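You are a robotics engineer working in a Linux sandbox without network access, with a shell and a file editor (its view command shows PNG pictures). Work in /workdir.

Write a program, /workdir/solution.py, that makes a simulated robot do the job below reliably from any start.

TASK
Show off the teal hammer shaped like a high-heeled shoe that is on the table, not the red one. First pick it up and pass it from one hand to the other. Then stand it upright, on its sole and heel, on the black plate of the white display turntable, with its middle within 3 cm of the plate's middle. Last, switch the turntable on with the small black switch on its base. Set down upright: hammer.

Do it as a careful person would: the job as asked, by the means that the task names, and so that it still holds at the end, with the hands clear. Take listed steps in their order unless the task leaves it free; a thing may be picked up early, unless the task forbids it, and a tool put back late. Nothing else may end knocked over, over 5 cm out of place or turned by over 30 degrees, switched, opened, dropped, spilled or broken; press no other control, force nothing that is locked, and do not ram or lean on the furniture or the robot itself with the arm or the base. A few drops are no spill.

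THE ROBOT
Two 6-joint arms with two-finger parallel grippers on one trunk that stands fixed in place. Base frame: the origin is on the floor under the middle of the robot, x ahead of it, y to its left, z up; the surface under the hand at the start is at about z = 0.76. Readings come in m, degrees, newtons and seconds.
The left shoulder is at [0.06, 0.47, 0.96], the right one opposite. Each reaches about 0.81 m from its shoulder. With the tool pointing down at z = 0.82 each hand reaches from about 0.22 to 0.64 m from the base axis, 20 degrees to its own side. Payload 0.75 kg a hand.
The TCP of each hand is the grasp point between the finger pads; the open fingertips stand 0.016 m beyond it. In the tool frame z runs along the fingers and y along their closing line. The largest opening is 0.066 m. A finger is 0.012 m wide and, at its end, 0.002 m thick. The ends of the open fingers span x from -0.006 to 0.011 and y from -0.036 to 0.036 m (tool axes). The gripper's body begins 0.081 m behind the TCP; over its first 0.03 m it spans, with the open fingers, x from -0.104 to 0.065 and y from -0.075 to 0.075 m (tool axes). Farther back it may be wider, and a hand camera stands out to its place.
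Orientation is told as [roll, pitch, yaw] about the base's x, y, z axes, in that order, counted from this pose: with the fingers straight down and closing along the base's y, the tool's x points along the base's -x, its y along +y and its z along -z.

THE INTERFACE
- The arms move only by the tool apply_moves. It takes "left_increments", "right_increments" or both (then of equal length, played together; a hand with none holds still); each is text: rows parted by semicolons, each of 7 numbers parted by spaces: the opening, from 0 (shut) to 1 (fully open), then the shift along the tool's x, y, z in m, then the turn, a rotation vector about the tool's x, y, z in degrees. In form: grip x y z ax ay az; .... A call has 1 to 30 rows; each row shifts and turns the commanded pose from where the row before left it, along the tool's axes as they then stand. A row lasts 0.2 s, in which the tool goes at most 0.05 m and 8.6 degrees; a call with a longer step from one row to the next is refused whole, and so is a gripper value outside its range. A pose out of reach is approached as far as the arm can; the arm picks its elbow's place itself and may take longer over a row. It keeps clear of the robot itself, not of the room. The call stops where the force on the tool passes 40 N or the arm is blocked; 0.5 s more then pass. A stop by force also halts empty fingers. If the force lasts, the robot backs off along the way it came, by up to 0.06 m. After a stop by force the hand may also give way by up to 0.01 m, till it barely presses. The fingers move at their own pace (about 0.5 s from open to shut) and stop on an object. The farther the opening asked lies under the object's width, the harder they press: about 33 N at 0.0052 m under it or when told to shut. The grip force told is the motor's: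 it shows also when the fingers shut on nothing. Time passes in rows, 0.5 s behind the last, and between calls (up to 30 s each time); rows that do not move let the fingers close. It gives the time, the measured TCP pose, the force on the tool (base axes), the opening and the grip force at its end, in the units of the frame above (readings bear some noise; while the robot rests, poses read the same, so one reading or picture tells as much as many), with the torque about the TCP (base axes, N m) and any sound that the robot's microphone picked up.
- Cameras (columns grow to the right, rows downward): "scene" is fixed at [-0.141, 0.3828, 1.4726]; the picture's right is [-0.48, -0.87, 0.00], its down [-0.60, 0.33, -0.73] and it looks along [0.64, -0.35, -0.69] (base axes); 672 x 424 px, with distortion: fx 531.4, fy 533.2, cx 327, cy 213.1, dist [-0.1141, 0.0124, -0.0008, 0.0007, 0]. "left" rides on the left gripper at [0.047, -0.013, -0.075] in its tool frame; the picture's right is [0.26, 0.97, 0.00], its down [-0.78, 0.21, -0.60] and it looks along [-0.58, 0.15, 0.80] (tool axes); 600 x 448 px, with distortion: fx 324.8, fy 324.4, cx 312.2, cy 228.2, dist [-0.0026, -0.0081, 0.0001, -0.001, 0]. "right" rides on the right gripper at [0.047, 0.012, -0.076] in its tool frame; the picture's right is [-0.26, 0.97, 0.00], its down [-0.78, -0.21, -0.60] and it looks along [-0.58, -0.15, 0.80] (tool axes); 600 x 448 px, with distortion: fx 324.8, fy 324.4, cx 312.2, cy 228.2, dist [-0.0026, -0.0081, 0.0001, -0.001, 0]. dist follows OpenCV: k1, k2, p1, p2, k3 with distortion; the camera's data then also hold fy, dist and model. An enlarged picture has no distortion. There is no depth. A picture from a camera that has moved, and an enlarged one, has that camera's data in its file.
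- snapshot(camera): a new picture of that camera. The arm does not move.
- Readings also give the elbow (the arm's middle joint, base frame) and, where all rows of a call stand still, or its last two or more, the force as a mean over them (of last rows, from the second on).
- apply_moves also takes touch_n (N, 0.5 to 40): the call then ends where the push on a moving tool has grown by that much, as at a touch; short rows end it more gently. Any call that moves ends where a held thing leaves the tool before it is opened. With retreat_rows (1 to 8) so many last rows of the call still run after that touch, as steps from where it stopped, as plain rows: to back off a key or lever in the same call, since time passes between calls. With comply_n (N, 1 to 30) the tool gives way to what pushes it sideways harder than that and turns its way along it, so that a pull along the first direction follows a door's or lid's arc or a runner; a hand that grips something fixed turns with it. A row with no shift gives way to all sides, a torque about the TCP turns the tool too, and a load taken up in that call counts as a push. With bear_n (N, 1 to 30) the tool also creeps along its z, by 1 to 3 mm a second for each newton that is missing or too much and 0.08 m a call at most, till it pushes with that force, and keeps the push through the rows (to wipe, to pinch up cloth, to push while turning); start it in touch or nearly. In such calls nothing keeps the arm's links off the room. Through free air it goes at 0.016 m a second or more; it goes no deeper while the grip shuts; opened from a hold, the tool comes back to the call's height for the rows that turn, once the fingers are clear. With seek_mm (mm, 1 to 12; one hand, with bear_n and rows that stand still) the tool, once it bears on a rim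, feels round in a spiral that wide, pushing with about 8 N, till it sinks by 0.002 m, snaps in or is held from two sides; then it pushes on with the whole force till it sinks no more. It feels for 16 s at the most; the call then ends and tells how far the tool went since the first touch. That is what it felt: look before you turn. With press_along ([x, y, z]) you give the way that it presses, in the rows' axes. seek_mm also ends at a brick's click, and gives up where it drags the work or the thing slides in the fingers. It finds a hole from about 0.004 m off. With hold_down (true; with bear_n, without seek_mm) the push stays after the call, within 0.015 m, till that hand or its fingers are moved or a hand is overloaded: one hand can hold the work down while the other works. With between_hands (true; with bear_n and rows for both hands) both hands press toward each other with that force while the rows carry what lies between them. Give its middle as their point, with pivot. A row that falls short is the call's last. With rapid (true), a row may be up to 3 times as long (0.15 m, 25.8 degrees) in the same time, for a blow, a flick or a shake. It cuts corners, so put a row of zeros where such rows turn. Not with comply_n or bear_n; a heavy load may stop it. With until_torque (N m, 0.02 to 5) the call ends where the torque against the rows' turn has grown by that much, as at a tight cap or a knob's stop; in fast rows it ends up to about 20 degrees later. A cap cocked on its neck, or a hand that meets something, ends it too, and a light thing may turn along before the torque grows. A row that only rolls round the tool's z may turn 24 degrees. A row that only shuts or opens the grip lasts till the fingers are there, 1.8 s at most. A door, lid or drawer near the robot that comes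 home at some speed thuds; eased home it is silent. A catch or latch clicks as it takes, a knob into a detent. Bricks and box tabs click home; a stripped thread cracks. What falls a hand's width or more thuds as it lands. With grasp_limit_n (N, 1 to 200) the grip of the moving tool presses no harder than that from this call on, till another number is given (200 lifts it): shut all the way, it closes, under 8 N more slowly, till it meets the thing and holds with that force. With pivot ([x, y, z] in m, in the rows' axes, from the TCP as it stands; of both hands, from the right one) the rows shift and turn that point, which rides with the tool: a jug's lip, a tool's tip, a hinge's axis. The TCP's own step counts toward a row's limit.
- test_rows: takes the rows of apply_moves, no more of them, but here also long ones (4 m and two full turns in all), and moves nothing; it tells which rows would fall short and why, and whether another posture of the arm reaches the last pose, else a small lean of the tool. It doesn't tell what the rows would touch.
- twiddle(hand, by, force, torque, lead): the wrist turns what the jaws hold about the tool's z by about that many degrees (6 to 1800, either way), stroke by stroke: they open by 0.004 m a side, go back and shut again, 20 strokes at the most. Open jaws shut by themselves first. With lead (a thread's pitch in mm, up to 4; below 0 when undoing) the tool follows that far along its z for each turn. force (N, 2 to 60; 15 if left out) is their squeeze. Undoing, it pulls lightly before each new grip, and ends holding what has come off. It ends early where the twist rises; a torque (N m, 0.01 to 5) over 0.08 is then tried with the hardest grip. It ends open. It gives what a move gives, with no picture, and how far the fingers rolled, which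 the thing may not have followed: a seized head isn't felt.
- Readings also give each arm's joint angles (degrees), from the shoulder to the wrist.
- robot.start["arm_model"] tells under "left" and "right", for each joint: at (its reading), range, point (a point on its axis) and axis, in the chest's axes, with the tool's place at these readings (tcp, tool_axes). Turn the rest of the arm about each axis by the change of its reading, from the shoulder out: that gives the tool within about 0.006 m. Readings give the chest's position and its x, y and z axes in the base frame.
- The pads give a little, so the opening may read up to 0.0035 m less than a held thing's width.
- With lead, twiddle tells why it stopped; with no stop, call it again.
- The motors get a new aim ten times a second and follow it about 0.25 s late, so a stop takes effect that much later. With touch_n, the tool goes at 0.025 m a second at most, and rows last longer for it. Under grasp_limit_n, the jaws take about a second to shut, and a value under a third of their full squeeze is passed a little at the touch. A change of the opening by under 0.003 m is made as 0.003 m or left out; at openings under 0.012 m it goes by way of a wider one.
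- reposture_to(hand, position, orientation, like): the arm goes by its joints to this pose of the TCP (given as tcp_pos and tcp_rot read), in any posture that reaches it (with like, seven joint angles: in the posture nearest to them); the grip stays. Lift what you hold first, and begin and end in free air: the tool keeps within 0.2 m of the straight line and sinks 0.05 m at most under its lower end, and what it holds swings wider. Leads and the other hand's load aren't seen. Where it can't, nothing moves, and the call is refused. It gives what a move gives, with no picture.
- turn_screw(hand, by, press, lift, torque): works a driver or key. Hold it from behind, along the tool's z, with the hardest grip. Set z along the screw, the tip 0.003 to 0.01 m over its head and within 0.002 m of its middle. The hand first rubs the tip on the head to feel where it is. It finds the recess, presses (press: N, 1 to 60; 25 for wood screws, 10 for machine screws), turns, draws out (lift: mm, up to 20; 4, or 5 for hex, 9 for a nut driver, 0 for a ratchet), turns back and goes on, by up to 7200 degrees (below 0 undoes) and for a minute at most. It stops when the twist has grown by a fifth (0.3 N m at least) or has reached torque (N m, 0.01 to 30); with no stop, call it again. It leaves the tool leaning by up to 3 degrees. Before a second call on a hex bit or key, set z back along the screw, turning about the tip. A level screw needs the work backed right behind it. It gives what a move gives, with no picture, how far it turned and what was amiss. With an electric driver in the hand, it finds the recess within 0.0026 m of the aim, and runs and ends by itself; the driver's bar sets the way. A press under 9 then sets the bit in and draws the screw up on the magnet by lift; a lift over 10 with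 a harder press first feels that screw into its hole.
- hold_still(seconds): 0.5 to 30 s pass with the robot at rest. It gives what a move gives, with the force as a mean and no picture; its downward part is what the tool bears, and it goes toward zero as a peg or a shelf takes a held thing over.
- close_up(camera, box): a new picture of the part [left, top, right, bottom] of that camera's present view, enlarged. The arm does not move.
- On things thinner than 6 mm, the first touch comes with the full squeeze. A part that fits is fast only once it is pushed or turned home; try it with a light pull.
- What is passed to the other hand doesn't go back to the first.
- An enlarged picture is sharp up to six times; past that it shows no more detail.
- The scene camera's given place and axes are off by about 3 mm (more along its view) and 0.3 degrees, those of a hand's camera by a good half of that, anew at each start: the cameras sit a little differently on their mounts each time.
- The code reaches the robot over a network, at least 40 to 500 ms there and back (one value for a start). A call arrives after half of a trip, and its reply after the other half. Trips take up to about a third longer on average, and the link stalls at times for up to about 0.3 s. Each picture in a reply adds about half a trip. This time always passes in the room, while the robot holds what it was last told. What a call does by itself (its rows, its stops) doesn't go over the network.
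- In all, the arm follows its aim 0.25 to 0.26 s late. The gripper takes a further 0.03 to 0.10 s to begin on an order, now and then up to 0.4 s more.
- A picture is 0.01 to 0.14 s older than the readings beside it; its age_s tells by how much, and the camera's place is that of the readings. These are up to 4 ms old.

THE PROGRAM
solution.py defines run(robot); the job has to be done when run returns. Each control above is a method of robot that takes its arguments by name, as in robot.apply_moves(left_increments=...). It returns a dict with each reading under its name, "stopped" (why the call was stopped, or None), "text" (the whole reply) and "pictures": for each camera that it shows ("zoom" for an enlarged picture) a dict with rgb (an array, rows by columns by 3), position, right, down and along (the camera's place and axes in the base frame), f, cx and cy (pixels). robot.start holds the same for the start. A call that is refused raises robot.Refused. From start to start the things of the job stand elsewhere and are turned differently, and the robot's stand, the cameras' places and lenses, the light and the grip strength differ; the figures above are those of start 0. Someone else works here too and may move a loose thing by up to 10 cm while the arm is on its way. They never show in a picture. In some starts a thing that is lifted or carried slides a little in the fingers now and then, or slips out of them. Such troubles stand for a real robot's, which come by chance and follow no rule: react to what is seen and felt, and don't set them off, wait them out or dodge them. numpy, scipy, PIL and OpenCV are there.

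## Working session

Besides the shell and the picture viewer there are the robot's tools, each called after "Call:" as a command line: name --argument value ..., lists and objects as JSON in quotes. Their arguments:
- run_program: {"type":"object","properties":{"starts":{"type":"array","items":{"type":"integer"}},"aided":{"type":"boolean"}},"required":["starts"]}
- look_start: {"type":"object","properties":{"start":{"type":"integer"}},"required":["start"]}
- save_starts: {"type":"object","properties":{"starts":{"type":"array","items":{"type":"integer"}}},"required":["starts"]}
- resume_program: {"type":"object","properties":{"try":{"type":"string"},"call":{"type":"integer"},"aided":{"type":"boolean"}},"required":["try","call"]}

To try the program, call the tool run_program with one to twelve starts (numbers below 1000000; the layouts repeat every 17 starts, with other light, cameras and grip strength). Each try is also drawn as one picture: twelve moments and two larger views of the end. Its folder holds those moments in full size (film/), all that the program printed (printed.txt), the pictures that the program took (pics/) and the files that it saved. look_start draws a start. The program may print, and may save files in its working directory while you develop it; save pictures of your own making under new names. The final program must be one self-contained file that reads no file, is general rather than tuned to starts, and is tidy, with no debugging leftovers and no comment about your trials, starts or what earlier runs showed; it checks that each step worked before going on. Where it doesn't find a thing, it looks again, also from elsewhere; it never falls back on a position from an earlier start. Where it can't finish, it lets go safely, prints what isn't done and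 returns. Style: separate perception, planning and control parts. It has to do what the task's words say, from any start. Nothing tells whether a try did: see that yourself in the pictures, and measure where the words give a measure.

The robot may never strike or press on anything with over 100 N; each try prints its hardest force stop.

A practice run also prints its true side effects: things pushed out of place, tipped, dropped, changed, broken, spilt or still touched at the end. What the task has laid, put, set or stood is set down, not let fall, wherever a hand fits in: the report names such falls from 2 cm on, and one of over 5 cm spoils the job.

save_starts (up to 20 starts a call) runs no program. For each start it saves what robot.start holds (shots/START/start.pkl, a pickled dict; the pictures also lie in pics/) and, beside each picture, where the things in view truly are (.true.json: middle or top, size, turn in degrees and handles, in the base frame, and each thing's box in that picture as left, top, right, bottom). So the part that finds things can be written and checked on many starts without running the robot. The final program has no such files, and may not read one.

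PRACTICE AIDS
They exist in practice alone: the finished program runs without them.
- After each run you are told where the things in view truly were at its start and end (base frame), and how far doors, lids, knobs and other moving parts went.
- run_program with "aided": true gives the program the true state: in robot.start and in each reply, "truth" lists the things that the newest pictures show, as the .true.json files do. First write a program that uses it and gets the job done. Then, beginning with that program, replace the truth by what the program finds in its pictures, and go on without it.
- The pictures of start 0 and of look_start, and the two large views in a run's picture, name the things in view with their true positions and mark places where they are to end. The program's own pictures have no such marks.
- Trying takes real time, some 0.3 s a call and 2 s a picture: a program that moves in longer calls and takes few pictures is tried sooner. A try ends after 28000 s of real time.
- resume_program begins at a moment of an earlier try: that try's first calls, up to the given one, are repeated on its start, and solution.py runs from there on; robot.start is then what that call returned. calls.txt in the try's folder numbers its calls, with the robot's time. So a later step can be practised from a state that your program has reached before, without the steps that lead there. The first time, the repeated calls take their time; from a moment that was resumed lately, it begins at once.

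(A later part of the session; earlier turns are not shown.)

```bash
cd /workdir; python3 dev/sum.py 014; grep -h "DROP\|FOUND shoe\|PICK\|PUT" runs/014*/notes.txt | cut -c1-220
```

```text
014_start10 7:PICK-l 28:PICK-l 41:PASS 54:(shoe 0.64) 58:PUT-r 61:(tt 0.00) 66:(tt 0.00) 84:SWITCH 101:END
014_start4 7:PICK-l 33:PICK-l 45:PASS 77:PUT-r 98:SWITCH 115:END
014_start6 7:PICK-l 29:PICK-l 41:PASS 59:PUT-r 82:SWITCH 99:END
014_start8 7:PICK-l 28:PICK-l 32:(shoe 0.64) 41:(shoe 0.17) 41:!the shoe isn't seen where it was! 51:PICK-l 62:(shoe 0.14) 62:!the shoe isn't seen where it was! 72:PICK-l 83:(shoe 0.18) 83:!the shoe isn't seen where it was! 93:PICK-l 103:(shoe 0.17) 103:!the shoe isn't seen where it was! 113:PICK-l 116:(shoe 0.64) 122:!the left arm was stopped: stopped in row 1 (left hand): the ! 132:PICK-l 140:(shoe 0.19) 140:!the shoe isn't seen where it was! 150:!no hand can take the shoe as it lies! 158:!no hand can take the shoe as it lies! 164:!no hand can take the shoe as it lies! 170:!no hand can take the shoe as it lies! 176:!no hand can take the shoe as it lies! 182:!no hand can take the shoe as it lies! 188:!no hand can take the shoe as it lies! 194:!no hand can take the shoe as it lies! 194:END
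  6   0.0 FOUND shoe ('[0.4239 0.2273 0.759 ] [-0.   0.   0.1]', [0.4246, 0.2273, 0.797]) TRUE [0.424, 0.227, 0.798] yaw 0.0 tilt 0
  7   8.0 PICK left [-0.031   0.      0.0383] [ 0. 30.  0.] 0.066
 18  19.6 DROP -46.150170482851166 13.614802408830755
 28  32.9 FOUND shoe ('[0.4338 0.2596 0.7791] [86.  -7.3 -2.8]', [0.4323, 0.2217, 0.7818]) TRUE [0.432, 0.219, 0.782] yaw -3.0 tilt 86
 28  32.9 PICK left [-0.0678  0.0089  0.0275] [-97.5 -90.    0. ] 0.04
 58  69.8 PUT right [0.4817 0.056  0.8   ] [ 0.  0. 20.]
 84  99.9 FOUND shoe ('[0.4867 0.0588 0.7999] [ 0.  -0.  20.2]', [0.4873, 0.059, 0.8379]) TRUE [0.486, 0.057, 0.839] yaw 20.0 tilt 0
101 120.4 FOUND shoe ('[0.466  0.035  0.7999] [   0.     0.3 -106.9]', [0.4658, 0.0342, 0.838]) TRUE [0.466, 0.033, 0.839] yaw -106.0 tilt 0
  6   0.0 FOUND shoe ('[0.5053 0.3679 0.7566] [-0.   0.  -0.2]', [0.506, 0.3679, 0.7946]) TRUE [0.509, 0.363, 0.798] yaw 0.0 tilt 0
  7   7.7 PICK left [-0.0298  0.      0.0383] [ 0. 22.  0.] 0.066
 23  23.2 DROP 41.40255654943515 -9.928945824000536
 33  37.8 FOUND shoe ('[0.4937 0.3535 0.7567] [-0.  -0.  -6.9]', [0.4943, 0.3535, 0.7947]) TRUE [0.497, 0.348, 0.798] yaw -7.0 tilt 0
 33  37.8 PICK left [-0.0298  0.      0.0383] [ 0. 22.  0.] 0.066
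 77  82.3 PUT right [0.4665 0.0673 0.7975] [ 0.  0. 80.]
 98 103.3 FOUND shoe ('[0.4683 0.0671 0.7977] [ 0.   0.  79.1]', [0.4685, 0.0677, 0.8357]) TRUE [0.473, 0.061, 0.839] yaw 80.0 tilt 0
115 123.4 FOUND shoe ('[0.4716 0.046  0.7976] [  0.1  -0.  -55.4]', [0.472, 0.0455, 0.8356]) TRUE [0.476, 0.041, 0.839] yaw -54.0 tilt 0
  6   0.0 FOUND shoe ('[0.3889 0.3757 0.7576] [ 0.   0.1 -1.2]', [0.3896, 0.3757, 0.7956]) TRUE [0.394, 0.372, 0.798] yaw 0.0 tilt 0
  7  10.6 PICK left [-0.031   0.      0.0383] [ 0. 30.  0.] 0.066
 18  24.6 DROP 40.55807049038364 97.12365824976757
 29  45.7 FOUND shoe ('[0.403  0.3947 0.7576] [  0.    0.1 103.6]', [0.4029, 0.3954, 0.7956]) TRUE [0.407, 0.391, 0.798] yaw 104.0 tilt 0
 29  45.7 PICK left [-0.031   0.      0.0383] [ 0. 30.  0.] 0.066
 59  88.5 PUT right [0.466  0.0668 0.7985] [ 0.  0. 80.]
 82 117.6 FOUND shoe ('[0.4685 0.0682 0.7987] [-0.  0. 80.]', [0.4686, 0.0688, 0.8367]) TRUE [0.472, 0.065, 0.839] yaw 80.0 tilt 0
 99 142.3 FOUND shoe ('[0.4807 0.0522 0.7988] [ -0.    0.2 -10.1]', [0.4815, 0.052, 0.8368]) TRUE [0.484, 0.049, 0.839] yaw -7.0 tilt 0
  6   0.0 FOUND shoe ('[0.3694 0.3296 0.7601] [-0.  -0.  -0.2]', [0.37, 0.3297, 0.7981]) TRUE [0.369, 0.334, 0.798] yaw 0.0 tilt 0
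  7   8.2 PICK left [-0.031   0.      0.0383] [ 0. 30.  0.] 0.066
 18  18.1 DROP 33.124324844968825 -19.762132112545537
 28  31.3 FOUND shoe ('[0.3975 0.3375 0.7801] [-86.   -7.4  -0.9]', [0.3985, 0.3755, 0.7828]) TRUE [0.397, 0.382, 0.782] yaw 0.0 tilt 86
 28  31.3 PICK left [-0.068  -0.008   0.0294] [  0.   35.  -82.5] 0.04
 51  67.5 FOUND shoe ('[0.3804 0.2943 0.7801] [-86.   -7.4 -12.6]', [0.389, 0.3313, 0.7828]) TRUE [0.389, 0.338, 0.782] yaw -12.0 tilt 86
 51  67.5 PICK left [-0.068  -0.008   0.0294] [  0.   35.  -82.5] 0.04
 72  96.0 FOUND shoe ('[0.3646 0.2622 0.7801] [-86.   -7.5 -17.8]', [0.3765, 0.2982, 0.7828]) TRUE [0.376, 0.305, 0.782] yaw -17.0 tilt 86
 72  96.0 PICK left [-0.068  -0.008   0.0294] [  0.   35.  -82.5] 0.04
 93 124.8 FOUND shoe ('[0.3406 0.23   0.7801] [-86.   -7.4 -27.3]', [0.3583, 0.2636, 0.7828]) TRUE [0.359, 0.27, 0.782] yaw -27.0 tilt 86
 93 124.8 PICK left [-0.068  -0.008   0.0294] [  0.   35.  -82.5] 0.04
113 153.5 FOUND shoe ('[0.3118 0.2031 0.7801] [-86.   -7.4 -35.6]', [0.3342, 0.2338, 0.7828]) TRUE [0.335, 0.24, 0.782] yaw -35.0 tilt 86
113 153.5 PICK left [-0.068  -0.008   0.0294] [  0.   35.  -82.5] 0.04
132 181.0 FOUND shoe ('[0.2762 0.1786 0.7802] [-86.   -7.5 -45.9]', [0.3037, 0.2047, 0.7829]) TRUE [0.305, 0.211, 0.782] yaw -45.0 tilt 86
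132 181.0 PICK left [-0.068  -0.008   0.0294] [  0.   35.  -82.5] 0.04
150 207.9 FOUND shoe ('[0.2471 0.1613 0.7769] [-79.6 -11.6 -52.1]', [0.2762, 0.1849, 0.7838]) TRUE [0.278, 0.191, 0.784] yaw -51.0 tilt 80
158 212.9 FOUND shoe ('[0.2465 0.1592 0.7752] [-79.7 -11.8 -52.2]', [0.2756, 0.1827, 0.782]) TRUE [0.278, 0.191, 0.784] yaw -51.0 tilt 80
164 220.8 FOUND shoe ('[0.247  0.1611 0.7767] [-79.7 -11.6 -52.1]', [0.2761, 0.1846, 0.7836]) TRUE [0.278, 0.191, 0.784] yaw -51.0 tilt 80
170 225.4 FOUND shoe ('[0.2474 0.162  0.7777] [-79.7 -11.4 -52.1]', [0.2765, 0.1855, 0.7845]) TRUE [0.278, 0.191, 0.784] yaw -51.0 tilt 80
176 230.1 FOUND shoe ('[0.2472 0.1618 0.7776] [-79.8 -11.4 -52.1]', [0.2764, 0.1853, 0.7843]) TRUE [0.278, 0.191, 0.784] yaw -51.0 tilt 80
182 234.9 FOUND shoe ('[0.2473 0.1618 0.7777] [-80.  -11.4 -52. ]', [0.2764, 0.1853, 0.7843]) TRUE [0.278, 0.191, 0.784] yaw -51.0 tilt 80
188 239.7 FOUND shoe ('[0.247  0.161  0.7767] [-79.7 -11.6 -52. ]', [0.2761, 0.1846, 0.7835]) TRUE [0.278, 0.191, 0.784] yaw -51.0 tilt 80
194 244.1 FOUND shoe ('[0.2471 0.1611 0.7768] [-79.7 -11.6 -52.1]', [0.2761, 0.1847, 0.7836]) TRUE [0.278, 0.191, 0.784] yaw -51.0 tilt 80
```

```bash
cd /workdir && ls && wc -l src/*.py && cat src/a_geometry.py src/b_mesh.py
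```

```text
dev
old
pics
runs
shots
solution.py
src
start0
   78 src/a_geometry.py
  169 src/b_mesh.py
  226 src/c_vision.py
  167 src/d_search.py
   66 src/e_kinematics.py
  243 src/f_planner.py
  392 src/g_control.py
   18 src/z_run.py
 1359 total
"""Pass the teal shoe hammer from hand to hand, stand it on the turntable and switch that on."""
from contextlib import suppress
from dataclasses import dataclass
from itertools import product

import cv2
import numpy as np
from scipy.spatial.transform import Rotation

# ======================================================================================
# Geometry: poses are 4 x 4 matrices, angles are degrees unless said otherwise
# ======================================================================================

UP = np.array([0.0, 0.0, 1.0])


def unit(vector):
    vector = np.asarray(vector, float)
    return vector / max(np.linalg.norm(vector), 1e-12)


def pose(position=(0, 0, 0), turn=(0, 0, 0)):
    """Pose from a position and either a rotation vector or a rotation matrix."""
    turn = np.asarray(turn, float)
    result = np.eye(4)
    result[:3, :3] = turn if turn.ndim == 2 else Rotation.from_rotvec(turn, degrees=True).as_matrix()
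    result[:3, 3] = position
    return result


def inverse(a):
    return np.linalg.inv(a)


def apply(a, points):
    return np.asarray(points, float) @ a[:3, :3].T + a[:3, 3]


def shifted(a, offset):
    return pose(offset) @ a


def turned(a, turn, about):
    """The pose turned by a rotation vector (outer axes) about a point."""
    about = np.asarray(about, float)
    return pose(about, turn) @ pose(-about) @ a


def turn_between(a, b):
    """Rotation vector (outer axes) that takes the orientation of a to that of b."""
    return Rotation.from_matrix(b[:3, :3] @ a[:3, :3].T).as_rotvec(degrees=True)


def difference(a, b):
    """Distance and angle between two poses."""
    return np.linalg.norm(b[:3, 3] - a[:3, 3]), np.linalg.norm(turn_between(a, b))


def close(a, b, distance, angle):
    return all(np.less(difference(a, b), (distance, angle)))


def blend(a, b, share):
    return shifted(turned(a, share * turn_between(a, b), a[:3, 3]), share * (b[:3, 3] - a[:3, 3]))


def heading(vector):
    return np.degrees(np.arctan2(vector[1], vector[0]))


def flat_distance(a, b):
    return np.hypot(a[0] - b[0], a[1] - b[1])


def angle_between(u, v):
    return np.degrees(np.arccos(np.clip(unit(u) @ unit(v), -1, 1)))


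# ======================================================================================
# Shapes of the things and of the hand
# ======================================================================================

# Colour classes. Where two meet, the border is looked for in the later one's shade. PLAIN faces
# have no shade of their own, and borders of MIXED faces are ignored.
NOTHING, PLAIN, BLACK, GREY, WHITE, TEAL, RED, MIXED = range(8)


class Mesh:
    """Triangles with a colour class each, and the edges between them."""

    def __init__(self, *parts):
        vertices, faces, colours = [], [], []
        for part_vertices, part_faces, part_colours in parts:
            faces.append(part_faces + sum(map(len, vertices)))
            vertices.append(part_vertices)
            colours.append(part_colours)
        self.vertices, self.faces, self.colours = map(np.concatenate, (vertices, faces, colours))
        self.middle = (self.vertices.min(0) + self.vertices.max(0)) / 2
        beside = {}
        for number, face in enumerate(self.faces.tolist()):
            for ends in zip(face, face[1:] + face[:1]):
                beside.setdefault(tuple(sorted(ends)), []).append(number)
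        self.edges = np.array(list(beside))
        self.edge_faces = np.array([(both[0], both[-1]) for both in beside.values()])


def loft(rings, colours, closed=True):
    """Skin over a row of rings of points; colours broadcast over (band, side)."""
    rings = np.asarray(rings, float)
    count, size = rings.shape[:2]
    sides = size if closed else size - 1
    band, side = np.mgrid[:count - 1, :sides]
    a, b = band * size + side, band * size + (side + 1) % size
    faces = np.stack([a, b, b + size, a, b + size, a + size], -1).reshape(-1, 3)
    return rings.reshape(-1, 3), faces, np.broadcast_to(colours, a.shape).repeat(2)


def lathe(profile, colours, sides, place=np.eye(4), stretch=1.0):
    """Body of revolution about z from rows of (radius, height)."""
    angles = np.arange(sides) * 2 * np.pi / sides
    rings = [[(stretch * r * np.cos(t), r * np.sin(t), z) for t in angles] for r, z in profile]
    return loft(apply(place, rings), np.reshape(colours, (-1, 1)))


def block(low, high, colour, place=np.eye(4)):
    low, high = np.array(low), np.array(high)
    middle = (low + high) / 2
    rim = [(low[0], low[1]), (high[0], low[1]), (high[0], high[1]), (low[0], high[1])]
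    rings = [[(*middle[:2], low[2])] * 4, [(*xy, low[2]) for xy in rim],
             [(*xy, high[2]) for xy in rim], [(*middle[:2], high[2])] * 4]
    return loft(apply(place, rings), colour)


def shoe_mesh(body, insole):
    """The hammer in mm: x towards the toe, z up, the origin on the ground under its middle."""
    x, half, top = np.array([
        (-84.0, 3.7, 75.9), (-81.4, 9.6, 75.9), (-71.2, 14.6, 73.3), (-61.1, 15.1, 70.9), (-51.9, 14.5, 66.9),
        (-42.8, 13.7, 61.6), (-30.6, 12.0, 51.1), (-19.8, 13.0, 40.2), (-9.5, 14.4, 29.6), (1.2, 16.1, 20.3),
        (11.8, 20.8, 12.4), (19.5, 22.2, 8.6), (30.4, 23.3, 6.8), (41.7, 22.7, 6.8), (52.9, 19.3, 6.8),
        (64.1, 14.7, 7.1), (75.6, 8.9, 9.1), (84.0, 2.9, 11.3)]).T
    section = (1, 0.3, 0), (-1, 0.3, 0), (-1, 0, 1.2), (-1, 0, 6.8), (1, 0, 6.8), (1, 0, 1.2)
    sole = np.array([[(a + depth * np.sin(slope), side * (w - inset), z - depth * np.cos(slope))
                      for side, inset, depth in section]
                     for a, w, z, slope in zip(x, half, top, np.arctan(np.gradient(top, x)))])
    sole = loft(np.concatenate([sole[:1] * [1, 0, 1], sole]) / 1000, [insole, insole, PLAIN, PLAIN, PLAIN, insole])
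    arcs = (11.9, 0), (11.9, 27.3), (20, 26.3), (31, 24.9), (42, 22.7), (53, 19.3), (64, 15), (75, 10), (81.1, 4.3)
    toe = [[(a, (np.interp(a, x, half) + 0.3) * np.cos(t), np.interp(a, x, top) - 1.5 + h * np.sin(t))
            for t in np.linspace(0, np.pi, 9)] for a, h in arcs]
    toe = loft(np.array(toe) / 1000, np.array([PLAIN] + [body] * 7)[:, None], closed=False)
    post = ((0, 0), (8, 0), (11.4, 2.1), (11.1, 10.1), (8.9, 17.8), (8.9, 25.2), (7.6, 25.5), (8.2, 34), (10.8, 48),
            (15, 60))
    heel = np.array([[(r * np.cos(t) - 68.2 - z / 50, r * np.sin(t), z) for t in np.arange(12) * np.pi / 6]
                     for r, z in post])
    heel[-1, :, 2] = np.interp(heel[-1, :, 0], x, top) - 6.8
    heel = loft(heel / 1000, np.array([BLACK] * 4 + [PLAIN] * 2 + [body] * 3)[:, None])
    flower = lathe([(0, -0.005), (0.02, -0.003), (0.02, 0.002), (0, 0.005)], MIXED, 10,
                   pose((0.024, 0, 0.033), (0, 10, 0)))
    label = lathe([(0.009, 0), (0, 0.0002)], PLAIN, 16, pose((-0.0648, 0, 0.0732), (0, 12.3, 0)), stretch=1.5)
    return Mesh(sole, toe, heel, flower, label)


def turntable_mesh(rocked=10):
    """The turntable: x towards the switch, z up, the origin on the ground under the plate's middle."""
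    base = lathe([(0.078, 0), (0.078, 0.031), (0, 0.031)], WHITE, 32)
    plate = lathe([(0.0755, 0.032), (0.0755, 0.041), (0, 0.041)], GREY, 32)
    tab = block((0.07, -0.0272, 0.0005), (0.1178, 0.0272, 0.018), WHITE)
    rocker = block((-0.0076, -0.0145, 0), (0.0076, 0.0145, 0.005), PLAIN, pose((0.095, 0, 0.021), (rocked, 0, 0)))
    return Mesh(base, plate, tab, rocker)


def finger_mesh(opening):
    """The ends of both fingers in the tool's frame."""
    rings = np.array([[(3.5, 0.8, 16.2)] * 4,
                      [(-1.5, 0, 16.2), (8.4, 0, 16.2), (8.4, 1.5, 16.2), (-1.5, 1.5, 16.2)],
                      [(-9.5, 0, -25), (16.9, 0, -25), (16.9, 18.6, -25), (-9.5, 18.6, -25)]]) / 1000
    return Mesh(*(loft((rings + [0, opening / 2 + 0.0002, 0]) * [1, side, 1], BLACK) for side in (1, -1)))


def taper(near, far):
    """The 8 corners of a body between two rectangles, each given as (x0, x1, y0, y1, z)."""
    return [(x, y, z) for x0, x1, y0, y1, z in (near, far) for x, y in ((x0, y0), (x1, y0), (x1, y1), (x0, y1))]


def beam(a, b, half):
    along = unit(b - a)
    across = unit(np.cross(UP, along) + [1e-6, 0, 0])
    place = pose(a, np.column_stack([across, np.cross(along, across), along]))
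    return apply(place, taper((-half, half, -half, half, -half), (-half, half, -half, half, np.linalg.norm(b - a))))


def hand_parts(opening):
    """Convex parts that enclose a gripper, in the tool's frame: fingers, rail, cameras and wrist."""
    finger = np.array(taper((-23, 30, 0, 42, -81), (-1.5, 8.4, 0, 1.5, 16.2))) / 1000 + [0, opening / 2, 0]
    boxes = [(-28, 35, -75, 75, -111, -81), (35, 65, -25, 25, -95, -66), (-110, -28, -24, 24, -135, -81),
             (-36, 30, -32, 32, -225, -111)]
    body = np.array([taper((*box[:4], box[4]), (*box[:4], box[5])) for box in boxes]) / 1000
    return np.concatenate([[finger, finger * [1, -1, 1]], body])


PART_EDGES = np.array([(k + lid, (k + 1) % 4 + lid) for k in range(4) for lid in (0, 4)] + [(k, k + 4) for k in range(4)])
PART_FACES = np.array([(0, 1, 2), (4, 5, 6)] + [(k, (k + 1) % 4, k + 4) for k in range(4)])


def edge_points(parts, count=9):
    """Points along the edges of convex parts, by part."""
    shares = np.linspace(0, 1, count)[:, None]
    ends = parts[:, PART_EDGES]
    return (ends[:, :, :1] * (1 - shares) + ends[:, :, 1:] * shares).reshape(len(parts), -1, 3)


def planes(parts):
    """Outward normals and offsets of the six faces of each convex part."""
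    a, b, c = np.moveaxis(parts[:, PART_FACES], 2, 0)
    normals = np.cross(b - a, c - a)
    normals *= np.sign(np.sum(normals * (a - parts.mean(1)[:, None]), -1, keepdims=True))
    normals /= np.linalg.norm(normals, axis=-1, keepdims=True)
    return normals, np.sum(normals * a, -1, keepdims=True)


def gap_to_parts(parts, points):
    """Least distance, rather too small than too large, from points to convex parts; below 0 inside."""
    normals, offsets = planes(parts)
    return (normals @ points.reshape(-1, 3).T - offsets).max(1).min()


def screened(faces, points, margin):
    """Which points are hidden from the origin by convex parts, given by their planes."""
    normals, offsets = faces
    rates = normals @ points.T
    crossings = (offsets + margin) / np.where(np.abs(rates) < 1e-9, 1e-9, rates)
    enter = np.where(rates < 0, crossings, 0).max(1, initial=0)
    leave = np.where(rates < 0, 1, crossings).min(1, initial=1)
    return (enter < leave).any(0)


def gap_between(parts, others):
    return min(gap_to_parts(parts, edge_points(others)), gap_to_parts(others, edge_points(parts)))


SHOE_PARTS = np.array([taper((-80, -58, -11, 11, 0), (-83, -55, -14, 14, 74)),
                       taper((-5, 15, -18, 18, 10), (-65, -50, -15, 15, 70)),
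                       taper((10, 78, -19, 19, 0), (8, 45, -20, 20, 33))]) / 1000
SHOE, RED_SHOE, TURNTABLE = shoe_mesh(TEAL, WHITE), shoe_mesh(RED, PLAIN), turntable_mesh()
TABLE_HEIGHT = 0.76
PLATE_RADIUS, PLATE_HEIGHT = 0.0755, 0.041
```

```bash
cd /workdir && cat src/f_planner.py
```

```text
@dataclass
class Grasp:
    """A hold on the shoe: the tool in the shoe's frame, and the opening to come and go with."""
    tool: np.ndarray
    opening: float
    cost: float = 0.0


FINGER_MIDDLE, FINGER_TIP = 0.0035, 0.0162
NARROW = 0.04


def grasp_at(point, depth, azimuth, tilt, roll, opening, cost):
    """The fingers' middle line through a point of the shoe, with the TCP a depth beyond it."""
    return Grasp(tool_pose(point, azimuth, tilt, roll) @ pose((-FINGER_MIDDLE, 0, depth)), opening, cost)


def held_by(tool):
    """The grasp of a tool that holds the shoe; fingers under the arch have less room to open."""
    return Grasp(tool, WIDE if abs(tool[1, 1]) > 0.7 else NARROW)


BY_THE_ARCH = [grasp_at((-0.030, 0, 0.047), 0.008, 0, tilt, roll, opening, (tilt + 30) / 40 + cost + roll / 360)
               for tilt in (-30, -22, -10, 0) for opening, cost in ((WIDE, 0), (0.046, 0.3)) for roll in (0, 180)]
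BY_THE_SEAT = [grasp_at((-0.068, 0, 0.066), 0.007, 0, tilt, 0, WIDE, abs(tilt - 36) / 60)
               for tilt in (36, 30, 42, 48, 58, 70)]
BY_THE_HEEL = [grasp_at((-0.069, 0, 0.024), -0.009, azimuth, tilt, roll, NARROW, 0.2)
               for tilt in (35, 45, 55, 65, 90, 125) for azimuth in (97.5, -97.5) for roll in (0, 180)]
GRASPS = BY_THE_ARCH + BY_THE_SEAT + BY_THE_HEEL

STAND_OFF = 0.08        # from where a hand closes in along its fingers
CLEARANCE = 0.04        # at which the shoe is carried over the plate
TOWARDS_TOE = 0.013     # the shoe's middle from the plate's, so that the heel stands well inside the rim


def viewpoint(tool):
    """From where a hand first looks at what it is to take: farther back, and over to its camera's side."""
    return tool @ pose((0.025, 0, -STAND_OFF))


@dataclass
class Plan:
    """Where to bring the held shoe: to a pose of rest, or to where the other hand takes it."""
    ease: float
    shoe: np.ndarray
    taker: Grasp = None


def easiest(plans):
    return max((plan for plan in plans if plan is not None and plan.ease > 0), key=lambda plan: plan.ease, default=None)


def straight(a, b, step=0.02, turn=5.0):
    distance, angle = difference(a, b)
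    count = int(max(1, np.ceil(distance / step), np.ceil(angle / turn)))
    return [blend(a, b, k / count) for k in range(1, count + 1)]


class Planner:
    """Chooses grasps, places and routes that the arms reach with room to spare.

    Ease is 1 where there is room enough in the joints and around the hand, and 0 where there is none.
    """

    def __init__(self, kinematics, eye):
        self.kinematics, self.eye = kinematics, eye
        self.turntable = self.red_shoe = self.first_place = None
        self.verdicts = {}

    def posts(self, shoe=None):
        """The things on the table as upright cylinders: rows of x, y, radius and top."""
        rows = [(*self.turntable[:2, 3], 0.078, self.turntable[2, 3] + PLATE_HEIGHT),
                (*apply(self.turntable, (0.092, 0, 0))[:2], 0.037, self.turntable[2, 3] + 0.028)]
        for thing, radius in ((self.red_shoe, 0.04), (shoe, 0.04)):
            if thing is not None:
                top = apply(thing, SHOE.vertices)[:, 2].max()
                rows += [(*apply(thing, (x, 0, 0.03))[:2], radius, top) for x in (-0.06, -0.02, 0.02, 0.06)]
        return np.array(rows)

    def gap_to_room(self, points, posts):
        x, y, z = points.reshape(-1, 3).T
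        to_posts = np.maximum(np.hypot(x - posts[:, :1], y - posts[:, 1:2]) - posts[:, 2:3], z - posts[:, 3:])
        to_own_stand = np.maximum(x - 0.175, z - 0.84)
        return min(to_posts.min(), z.min() - self.turntable[2, 3], to_own_stand.min())

    def gap(self, parts, posts):
        """Room around an arm; more is asked for the parts that lie far from the fingertips."""
        points = edge_points(parts)
        return min(self.gap_to_room(points[:2], posts) - 0.002, self.gap_to_room(points[2:], posts) - 0.008,
                   gap_to_parts(parts[6:7], points[2:5]))

    def reach(self, side, tools):
        kinematics = self.kinematics[side]
        return min(1.0, *(kinematics.margin(kinematics.joints(tool)) / 20 for tool in tools))

    def ease(self, side, shoe, grasp):
        """Of taking the shoe from a pose or leaving it there."""
        tool = shoe @ grasp.tool
        reach = self.reach(side, (tool, backed(tool, STAND_OFF), viewpoint(tool), shifted(tool, CLEARANCE * UP)))
        if reach <= 0:
            return reach
        return min(reach, self.gap(self.kinematics[side].parts(tool, grasp.opening), self.posts()) / 0.012)

    def places(self, side, rests):
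        """Where a hand may set the shoe down: the right one on the plate, the left one on the table."""
        yaws = [pose(turn=(0, 0, yaw)) for yaw in range(0, 360, 10)]
        if side == "right":
            top = pose(self.turntable[:3, 3] + PLATE_HEIGHT * UP)
            return [top @ yaw @ pose((TOWARDS_TOE, 0, 0)) @ rest for yaw in yaws for rest in rests]
        x, y = self.first_place
        spots = [(x, y), ((x + self.posts()[1, 0]) / 2, max(y, self.turntable[1, 3] + 0.22))]
        places = [pose((*spot, self.turntable[2, 3])) @ yaw @ rest for spot in spots for yaw in yaws for rest in rests]
        return [place for place in places if self.gap_to_room(apply(place, SHOE.vertices) + 0.02 * UP, self.posts()) > 0.018]

    def plan_pass(self, giver):
        """Where the left hand offers the shoe, over the plate if it can, and how the right one takes it."""
        plans = []
        for taker in BY_THE_SEAT:
            between = gap_between(apply(giver.tool, hand_parts(0.024)), apply(taker.tool, hand_parts(0.045)))
            if between < 0.004:
                continue
            for stand in self.places("right", UPRIGHT):
                setting = self.ease("right", stand, taker)
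                for nearer, pitch in product((0, 0.04, 0.08), (0, -15, 15, -30, 30)) if setting > 0 else ():
                    offer = shifted(stand, (-nearer, 0, 0)) @ pose(turn=(0, pitch, 0))
                    offer = shifted(offer, (stand[2, 3] + CLEARANCE - apply(offer, SHOE.vertices)[:, 2].min()) * UP)
                    left, right = offer @ giver.tool, offer @ taker.tool
                    ease = min(setting, between / 0.009, self.reach("left", (left, backed(left, STAND_OFF))),
                               self.reach("right", (right, viewpoint(right))))
                    plans.append(Plan(ease * np.exp(-taker.cost - nearer * 10 - abs(pitch) / 30), offer, taker))
        for plan in sorted(plans, key=lambda plan: -plan.ease)[:20]:
            left = self.kinematics["left"].parts(plan.shoe @ giver.tool, WIDE)
            right = self.kinematics["right"].parts(plan.shoe @ plan.taker.tool, WIDE)
            if min(plan.ease, gap_between(left, right), self.gap(left, self.posts()), self.gap(right, self.posts())) > 0:
                return plan
        return None

    def plan_put(self, side, grasp, place, now):
        turn = 0.0 if now is None else difference(now, place)[1]
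        return Plan(self.ease(side, place, grasp) * np.exp(-turn / 120), place)

    def plan_carry(self, side, grasp, detours, now=None):
        """What to do with the held shoe so as to finish after this many changes of grip."""
        if detours == 0:
            if side == "left":
                return self.plan_pass(grasp)
            return easiest(self.plan_put(side, grasp, place, now) for place in self.places(side, UPRIGHT))
        for rests in (UPRIGHT, ON_ITS_SIDE):
            plans = [self.plan_put(side, grasp, place, now) for place in self.places(side, rests)]
            for plan in sorted(plans, key=lambda plan: -plan.ease):
                if plan.ease > 0 and self.plan_pick(side, plan.shoe, detours - 1) is not None:
                    return plan
        return None

    def leads_on(self, side, grasp, detours):
        key = side, grasp.tool.tobytes(), grasp.opening, detours, self.turntable.tobytes()
        if key not in self.verdicts:
            self.verdicts[key] = self.plan_carry(side, grasp, detours) is not None
        return self.verdicts[key]

    def plan_pick(self, side, shoe, detours):
        """The easiest grasp of the shoe that leads on."""
        scored = [(self.ease(side, shoe, grasp) * np.exp(-grasp.cost), grasp) for grasp in GRASPS]
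        for ease, grasp in sorted(scored, key=lambda entry: -entry[0]):
            if ease > 0 and self.leads_on(side, grasp, detours):
                return grasp
        return None

    def plan_unload(self, side, tool, held):
        """The nearest pose of rest on the table, as the shoe now hangs, that keeps farthest from the other things."""
        shoe = tool @ held
        sunk = shifted(shoe, (self.turntable[2, 3] - apply(shoe, SHOE.vertices)[:, 2].min()) * UP)
        outwards = 1 if side == "left" else -1
        places = [shifted(sunk, (back, outwards * aside, 0))
                  for aside in (0, 0.07, 0.14, 0.21, 0.28) for back in (0, -0.07, -0.14)]

        def ease(place):
            gap = self.gap_to_room(apply(place, SHOE.vertices) + 0.02 * UP, self.posts())
            return min(self.reach(side, [place @ inverse(held)]), gap / 0.018)

        return max(places, key=ease)

    def plan_press(self, shoe, on):
        """The side and the tool's pose with its shut fingertips on the raised half of the rocker."""
        spot = apply(self.turntable, (0.095, 0.009 if on else -0.009, 0.0275))
        inwards = heading(-self.turntable[:3, 0])
        options = []
        for side, tilt, swing in product(self.kinematics, (25, 15, 35), (0, -25, 25)):
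            tool = tool_pose(spot, inwards + swing, tilt) @ pose((-FINGER_MIDDLE, 0, -FINGER_TIP))
            gap = self.gap(self.kinematics[side].parts(shifted(tool, 0.02 * UP), 0.0), self.posts(shoe))
            ease = min(self.reach(side, (tool, backed(tool, STAND_OFF))), gap / 0.012)
            options.append((ease * np.exp(-abs(tilt - 25) / 30 - abs(swing) / 50), side, tool))
        ease, side, tool = max(options, key=lambda option: option[0])
        return (side, tool) if ease > 0 else None

    def lookouts(self, side):
        """Poses high over the table in front of an arm's shoulder."""
        shoulder = self.kinematics[side].shoulder
        return [tool_pose(shoulder + (ahead, -np.sign(shoulder[1]) * inwards, 0.08))
                for ahead, inwards in ((0.22, 0.17), (0.26, 0.0), (0.24, -0.14), (0.34, 0.24), (0.17, 0.3))]

    def plan_parking(self, side, now, shoe):
        """A pose that hides as little of the things from the scene camera as may be; None where the present one will do."""
        things = [apply(self.turntable, TURNTABLE.vertices[::4]), apply(self.turntable, (0, 0, 0.11))[None]]
        sights = np.concatenate(things if shoe is None else [*things, apply(shoe, SHOE.vertices[::6])]) - self.eye

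        def hides(tool):
            return screened(planes(self.kinematics[side].parts(tool, WIDE) - self.eye), sights, 0.015).sum()

        spots = self.lookouts(side)[:3]
        spot = min(spots, key=hides)
        there = any(difference(now, other)[0] < 0.04 and hides(other) <= hides(spot) for other in spots)
        return None if there else spot

    def plan_route(self, side, start, goal, opening, held, shoe, other_arm):
        """Poses from start to goal, by the joints, rising first and sinking last where that gives more room."""
        kinematics, posts = self.kinematics[side], self.posts(shoe)

        def room(tool):
            parts = kinematics.parts(tool, opening)
            gaps = [self.gap(parts, posts), gap_between(parts, other_arm) - 0.01]
            if held is not None:
                load = apply(tool @ held, SHOE.vertices)
                gaps += [self.gap_to_room(load, posts), gap_to_parts(other_arm, load)]
            return min(gaps)

        wanted = min(0.025, room(start), room(goal)) - 0.002
        routes = []
        for rise, sink in sorted(product((0, 0.05, 0.11), repeat=2), key=sum):
            first, last = shifted(start, rise * UP), shifted(goal, sink * UP)
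            a, b = kinematics.joints(first), kinematics.joints(last)
            if (rise and kinematics.margin(a) < -6) or (sink and kinematics.margin(b) < -6):
                continue
            count = int(np.max(np.abs(b - a) / [3, 3, 4, 6, 6, 6])) + 1
            route = [*straight(start, first), *(kinematics.tool(a + (b - a) * k / count) for k in range(1, count + 1)),
                     *straight(last, goal)]
            routes.append((min(map(room, route)), route))
            if routes[-1][0] >= wanted:
                return route
        least, route = max(routes, key=lambda entry: entry[0])
        return route if least > 0.004 else None
```

```bash
cd /workdir && head -c 29000 src/g_control.py
```

```text
# ======================================================================================
# Control
# ======================================================================================

class Trouble(Exception):
    """A step didn't go as planned."""


class Calibration:
    """Why a hand is not where it is read: offsets of the six joints, of the scene, and of the tool on the wrist."""
    SPREAD = np.array([0.8, 0.6, 0.7, 2.0, 2.0, 2.5] + [0.005] * 3 + [0.002] * 3 + [0.7] * 3)

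    def __init__(self, kinematics, offsets=np.zeros(15)):
        self.kinematics, self.offsets = kinematics, offsets
        self.of_joints, self.of_scene, self.of_tool = offsets[:6], offsets[6:9], pose(offsets[9:12], offsets[12:])

    def true_pose(self, joints):
        return shifted(self.kinematics.tool(joints + self.of_joints), self.of_scene) @ self.of_tool

    def joints_for(self, true):
        return self.kinematics.joints(shifted(true @ inverse(self.of_tool), -self.of_scene)) - self.of_joints

    def explaining(self, joints, true):
        """The most likely change of the offsets that puts the hand at a true pose."""
        def miss(offsets):
            tool = Calibration(self.kinematics, offsets).true_pose(joints)
            return np.concatenate([tool[:3, 3] - true[:3, 3], turn_between(true, tool)])

        offsets = self.offsets
        for _ in range(3):
            slopes = np.array([miss(offsets + 0.01 * step) - miss(offsets) for step in np.diag(self.SPREAD)]).T / 0.01
            offsets = offsets - self.SPREAD * (np.linalg.pinv(slopes) @ miss(offsets))
        return Calibration(self.kinematics, offsets)


class Arm:
    """One arm with its gripper. Poses are true ones: the readings, corrected by what the cameras saw."""
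    # A joint that turns round only starts to follow once its aim has gone this much farther.
    SLACK = np.array([0.2, 1.4, 0.65, 0.3, 0.45, 0.3])

    def __init__(self, robot, side):
        self.robot, self.side = robot, side
        self.kinematics = Kinematics(robot.start, side)
        self.calibration = Calibration(self.kinematics)
        self.grip = WIDE
        self.held = None        # the shoe's pose in the tool's frame
        self.other = None
        self.lead = np.zeros(6)
        self.read(robot.start)

    def read(self, reply):
        axes = Rotation.from_euler("xyz", reply[f"{self.side}_tcp_rot"], degrees=True).as_matrix() @ POINTING_DOWN
        self.reading = pose(reply[f"{self.side}_tcp_pos"], axes)
        self.joints = self.kinematics.joints(self.reading)
        self.opening = reply[f"{self.side}_opening"]

    @property
    def pose(self):
        return self.calibration.true_pose(self.joints)

    def parts(self):
        return self.kinematics.parts(self.pose, self.opening)

    def correct(self, believed, true):
        """Shift the belief about the hand so that a thing comes to lie at its true pose, if that is credible."""
        tool = true @ inverse(believed) @ self.pose
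        credible = close(self.reading, tool, 0.035, 15)
        if credible:
            self.calibration = self.calibration.explaining(self.joints, tool)
        return credible

    def aims(self, route):
        """The poses to command, from the present one on: each joint is led the way it turns."""
        joints = [self.joints, *map(self.calibration.joints_for, route)]
        aims = [self.kinematics.tool(self.joints + self.lead * self.SLACK)]
        for last, coming in zip(joints, joints[1:]):
            self.lead = np.clip(self.lead + (coming - last) / 0.25, -0.5, 0.5)
            aims.append(self.kinematics.tool(coming + self.lead * self.SLACK))
        return aims

    def send(self, rows):
        try:
            reply = self.robot.apply_moves(**{f"{self.side}_increments": "; ".join(rows)})
        except self.robot.Refused as refusal:
            raise Trouble(f"a move of the {self.side} arm was refused: {refusal}") from refusal
        self.read(reply)
        self.other.read(reply)
        for arm in (self, self.other):
            if arm.held is not None and arm.opening < 0.003:
                arm.held = None
                raise Trouble(f"the shoe has left the {arm.side} hand")
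        if reply["stopped"]:
            raise Trouble(f"the {self.side} arm was stopped: {reply['stopped']}")

    def follow(self, route):
        """Go through poses, one a row, or more rows where the step is long."""
        first, *aims = self.aims(route)
        stops = [first]
        for aim in aims:
            stops += straight(stops[-1], aim, *((0.04, 7.5) if self.held is None else (0.028, 6.0)))
        steps = [inverse(a) @ b for a, b in zip(stops, stops[1:])]
        rows = [(self.grip / WIDE, *step[:3, 3], *turn_between(np.eye(4), step)) for step in steps]
        rows = [" ".join(f"{value:.5f}" for value in row) for row in rows]
        for first in range(0, len(rows), 30):
            self.send(rows[first:first + 30])

    def settle(self, goal, tolerance):
        """Go straight to a pose, and make up for what the joints' friction holds back."""
        for attempt in range(8):
            distance, angle = difference(self.pose, goal)
            if distance < tolerance and angle < 2.0:
                return
            self.follow(straight(self.pose, goal, 0.02 if attempt == 0 else 0.01))
        if difference(self.pose, goal)[0] > 0.005 + tolerance:
            raise Trouble(f"the {self.side} hand doesn't get to its aim")

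    def back_off(self, distance=STAND_OFF):
        self.follow(straight(self.pose, backed(self.pose, distance)))

    def set_grip(self, opening):
        if opening > 0:
            self.held = None
        if opening != self.grip:
            self.grip = opening
            self.follow([self.pose] * 2)

    def lower_till_it_bears(self, expected):
        """Sink by small steps till the hand no longer follows."""
        start, sent = self.pose[2, 3], 0.0
        for step in [expected + 0.004] + [0.004] * 6:
            before = self.pose[2, 3]
            self.follow(straight(self.pose, shifted(self.pose, -step * UP), 0.003))
            sent += step
            if step - (before - self.pose[2, 3]) > 0.0025 and sent - (start - self.pose[2, 3]) > 0.004:
                return
        raise Trouble("the shoe meets no ground")


class Job:
    """The steps of the job, each chosen from what the hands hold and what the cameras see."""

    def __init__(self, robot):
        self.left, self.right = self.arms = Arm(robot, "left"), Arm(robot, "right")
        self.left.other, self.right.other = self.right, self.left
        self.eyes = Eyes(robot, self.arms)
        self.planner = Planner({arm.side: arm.kinematics for arm in self.arms}, self.eyes.overview.pose[:3, 3])
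        self.shoe = None
        self.passed = self.set_down = self.shown = self.running = False

    @property
    def holder(self):
        return next((arm for arm in (self.right, self.left) if arm.held is not None), None)

    @property
    def done(self):
        return self.shown and self.running

    # ---- looking ----

    def find(self, name, mesh, search, near):
        """Find a thing; where it isn't seen, move the empty hands and look again."""
        for lookouts in ((), *zip(self.planner.lookouts("left"), self.planner.lookouts("right"))):
            for arm, lookout in zip(self.arms, lookouts):
                if arm.held is None:
                    self.travel(arm, lookout)
            found = self.eyes.find(mesh, search, near)
            if found is not None:
                return found
        raise Trouble(f"the {name} is nowhere to be seen")

    def find_turntable(self):
        """Find the turntable anew unless it stands where it did; tell whether it does."""
        known = self.planner.turntable
        if known is not None and self.eyes.confirm(TURNTABLE, known):
            return True
        self.planner.turntable = self.find("turntable", TURNTABLE, search_turntable, known)
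        return known is not None and close(known, self.planner.turntable, 0.008, 6)

    def find_shoe(self):
        turntable = self.planner.turntable
        self.shoe = self.find("teal shoe", SHOE, lambda view: search_shoe(view, turntable), self.shoe)
        if self.planner.first_place is None:
            self.planner.first_place = self.shoe[:2, 3]
        top = turntable[:3, 3] + PLATE_HEIGHT * UP
        self.shown = (self.passed and self.set_down and angle_between(self.shoe[:3, 2], UP) < 8
                      and abs(self.shoe[2, 3] - top[2]) < 0.01 and flat_distance(self.shoe[:3, 3], top) < 0.025)

    def find_red_shoe(self):
        self.sight(self.right, TURNTABLE, self.planner.turntable)
        views = self.eyes.overview, self.eyes.from_hand(self.right)
        fit = best(search_red_shoe(view, self.planner.turntable) for view in views)
        self.planner.red_shoe = fit.pose if fit.passes(FOUND) else None

    def sight(self, arm, mesh, known, view=None, doubt=1.0):
        """Correct the belief about a hand by its view of a thing; tell whether the thing was where it is known."""
        fit = track(mesh, [known], [view or self.eyes.from_hand(arm)], Leeway(0.015 * doubt, 5 * doubt, arm.pose))
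        return fit.passes(TRACKED) and arm.correct(fit.pose, known)

    def check_hold(self, arm):
        """See how the shoe lies in the fingers, between which it may have slid or swung."""
        tool = arm.pose
        guesses = [turned(shifted(tool @ arm.held, -sunk * UP), swung * tool[:3, 1], tool[:3, 3])
                   for sunk in (0, 0.012, 0.024) for swung in sorted(range(-60, 61, 15), key=abs)]
        fit = track(SHOE, guesses, [self.eyes.from_hand(arm)], Leeway((0.008, 0.003, 0.008), (3, 8, 3), tool))
        if fit.passes(TRACKED):
            arm.held = inverse(tool) @ fit.pose

    def watch(self, arm):
        """Correct the belief about a hand by seeing the shoe in it from outside."""
        shoe, watcher, views = arm.pose @ arm.held, arm.other, []
        if flat_distance(watcher.pose[:3, 3], self.planner.turntable[:3, 3]) < 0.15:
            picture = self.eyes.picture(watcher.side)
            if self.sight(watcher, TURNTABLE, self.planner.turntable, self.eyes.view(picture, watcher, shoe)):
                views.append(self.eyes.view(picture, watcher))
        views.append(self.eyes.close_up(apply(shoe, SHOE.middle)))
        fit = track(SHOE, [shoe], views, Leeway(0.01, 4, arm.pose))
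        if fit.passes(TRACKED):
            arm.correct(shoe, fit.pose)

    # ---- moving ----

    def travel(self, arm, goal):
        other = arm.other
        shoe = None if arm.held is not None else self.shoe if other.held is None else other.pose @ other.held
        route = self.planner.plan_route(arm.side, arm.pose, goal, arm.opening, arm.held, shoe, other.parts())
        if route is None:
            raise Trouble(f"there is no free way for the {arm.side} arm")
        arm.follow(route)

    def park(self, arm):
        """Take an empty hand up, away from the things and out of the scene camera's sight of them."""
        if arm.pose[2, 3] < TABLE_HEIGHT + 0.1:
            arm.back_off()
        spot = self.planner.plan_parking(arm.side, arm.pose, self.shoe)
        if spot is not None:
            self.travel(arm, spot)

    def close_on(self, arm, grasp):
        """Go to the shoe, close in by the hand's camera, shut the fingers and check that they hold it."""
        goal = self.shoe @ grasp.tool
        arm.set_grip(grasp.opening)
        self.travel(arm, viewpoint(goal))
        stages = viewpoint(goal), backed(goal, 0.05), backed(goal, 0.025), goal
        try:
            for stage, tolerance, doubt in zip(stages, (0.012, 0.005, 0.003, 0.002), (1.3, 0.6, 0.3, 0.2)):
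                arm.settle(stage, tolerance)
                if not self.sight(arm, SHOE, self.shoe, doubt=doubt):
                    raise Trouble("the shoe isn't seen where it was")
            arm.settle(goal, 0.0025)
            arm.set_grip(0.0)
            if not 0.008 < arm.opening < 0.04:
                raise Trouble(f"the {arm.side} hand missed the shoe")
        except Trouble:
            arm.set_grip(grasp.opening)
            arm.back_off(max(0.0, STAND_OFF - difference(arm.pose, goal)[0]))
            arm.calibration = Calibration(arm.kinematics, arm.calibration.offsets / 2)
            raise
        arm.held = inverse(arm.pose) @ self.shoe

    def pick(self, arm, grasp):
        self.set_down = False
        self.close_on(arm, grasp)
        self.check_hold(arm)
        rise = self.planner.turntable[2, 3] + PLATE_HEIGHT + CLEARANCE - apply(self.shoe, SHOE.vertices)[:, 2].min()
        arm.follow(straight(arm.pose, shifted(arm.pose, (rise + 0.01) * UP), 0.015))

    def bring(self, arm, shoe):
        """Carry the shoe to a pose in the air; tell whether it still lies in the fingers as it did."""
        held = arm.held
        self.travel(arm, shoe @ inverse(held))
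        self.check_hold(arm)
        return close(held, arm.held, 0.01, 6)

    def pass_over(self, plan):
        left, right = self.arms
        if not (self.bring(left, plan.shoe) and self.find_turntable()):
            return
        self.watch(left)
        left.settle(plan.shoe @ inverse(left.held), 0.006)
        self.shoe = left.pose @ left.held
        self.close_on(right, plan.taker)
        left.set_grip(WIDE)
        self.passed = True
        left.back_off()

    def put(self, arm, place, opening):
        """Set the shoe down, checking on the way that it and the turntable are as the plan has them."""
        if not self.bring(arm, shifted(place, CLEARANCE * UP)):
            return
        self.watch(arm)
        arm.settle(shifted(place, 0.018 * UP) @ inverse(arm.held), 0.004)
        if not self.find_turntable():
            return
        self.check_hold(arm)
        self.watch(arm)
        arm.settle(shifted(place, 0.006 * UP) @ inverse(arm.held), 0.003)
        arm.lower_till_it_bears(0.006)
        self.shoe, self.set_down = place, True
        arm.set_grip(opening)
        arm.back_off()

    def flip_switch(self, on):
        """Press the rocker with shut fingers, a little deeper each time, till the plate does as it should."""
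        for depth in (0.008, 0.012, 0.016):
            press = self.planner.plan_press(self.shoe, on)
            if press is None:
                raise Trouble("the switch is out of reach")
            side, tool = press
            arm = self.left if side == "left" else self.right
            self.park(arm.other)
            arm.set_grip(0.0)
            above = shifted(tool, 0.005 * UP)
            self.travel(arm, backed(above, STAND_OFF))
            for distance, tolerance, doubt in ((0.06, 0.008, 1), (0.03, 0.004, 0.6), (0.01, 0.003, 0.4)):
                arm.settle(backed(above, distance), tolerance)
                if not self.sight(arm, TURNTABLE, self.planner.turntable, doubt=doubt):
                    raise Trouble("the turntable isn't seen where it was")
            arm.settle(above, 0.002)
            bottom = shifted(arm.pose, (tool[2, 3] - depth - arm.pose[2, 3]) * UP)
            clear = shifted(arm.pose, 0.015 * UP)
            arm.follow([*straight(arm.pose, bottom, 0.005), bottom, bottom, clear, backed(clear, STAND_OFF)])
            self.park(arm)
            self.running = self.eyes.plate_turns(self.planner.turntable)
            if self.running == on:
                return
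        raise Trouble("the switch doesn't give")

    # ---- deciding ----

    def carry_on(self, arm):
        """Bring the held shoe one step nearer to the plate."""
        self.check_hold(arm)
        grasp = held_by(inverse(arm.held))
        for detours in range(3):
            plan = self.planner.plan_carry(arm.side, grasp, detours, arm.pose @ arm.held)
            if plan is not None:
                return self.pass_over(plan) if plan.taker else self.put(arm, plan.shoe, grasp.opening)
        raise Trouble(f"the {arm.side} hand can't bring the shoe anywhere")

    def fetch(self):
        """Pick the shoe up, with the right hand where it has been passed already."""
        for arm, detours in product((self.right, self.left) if self.passed else (self.left,), range(3)):
            grasp = self.planner.plan_pick(arm.side, self.shoe, detours)
            if grasp is not None:
                self.park(arm.other)
                self.passed = arm is self.right
                return self.pick(arm, grasp)
        raise Trouble("no hand can take the shoe as it lies")

    def survey(self):
        """With both hands empty: see where the things are and whether the plate turns."""
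        if self.shoe is None:
            self.find_turntable()
            self.find_red_shoe()
        else:
            for arm in sorted(self.arms, key=lambda arm: -arm.pose[2, 3]):
                self.park(arm)
            self.find_turntable()
            self.running = self.eyes.plate_turns(self.planner.turntable)
        self.find_shoe()

    def advance(self):
        """Take the next step."""
        if self.holder is not None:
            return self.carry_on(self.holder)
        self.survey()
        if self.shown != self.running:
            self.flip_switch(on=self.shown)
            self.find_turntable()
            self.find_shoe()
        elif not self.shown:
            self.fetch()

    def give_up(self):
        """Put down what is held, take the hands away and tell what is left to do."""
        arm = self.holder
        with suppress(Trouble):
            if arm is not None:
                place = self.planner.plan_unload(arm.side, arm.pose, arm.held)
                self.travel(arm, shifted(place, CLEARANCE * UP) @ inverse(arm.held))
                arm.lower_till_it_bears(CLEARANCE)
                self.shoe = place
                arm.set_grip(held_by(inverse(arm.held)).opening)
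        for arm in self.arms:
            with suppress(Trouble):
                if arm.held is None and self.planner.turntable is not None:
                    self.park(arm)
        steps = {"passing the shoe from hand to hand": self.passed, "standing it on the plate": self.shown,
                 "switching the turntable on": self.done}
        print("Not done:", ", ".join(step for step, done in steps.items() if not done) + ".")
```

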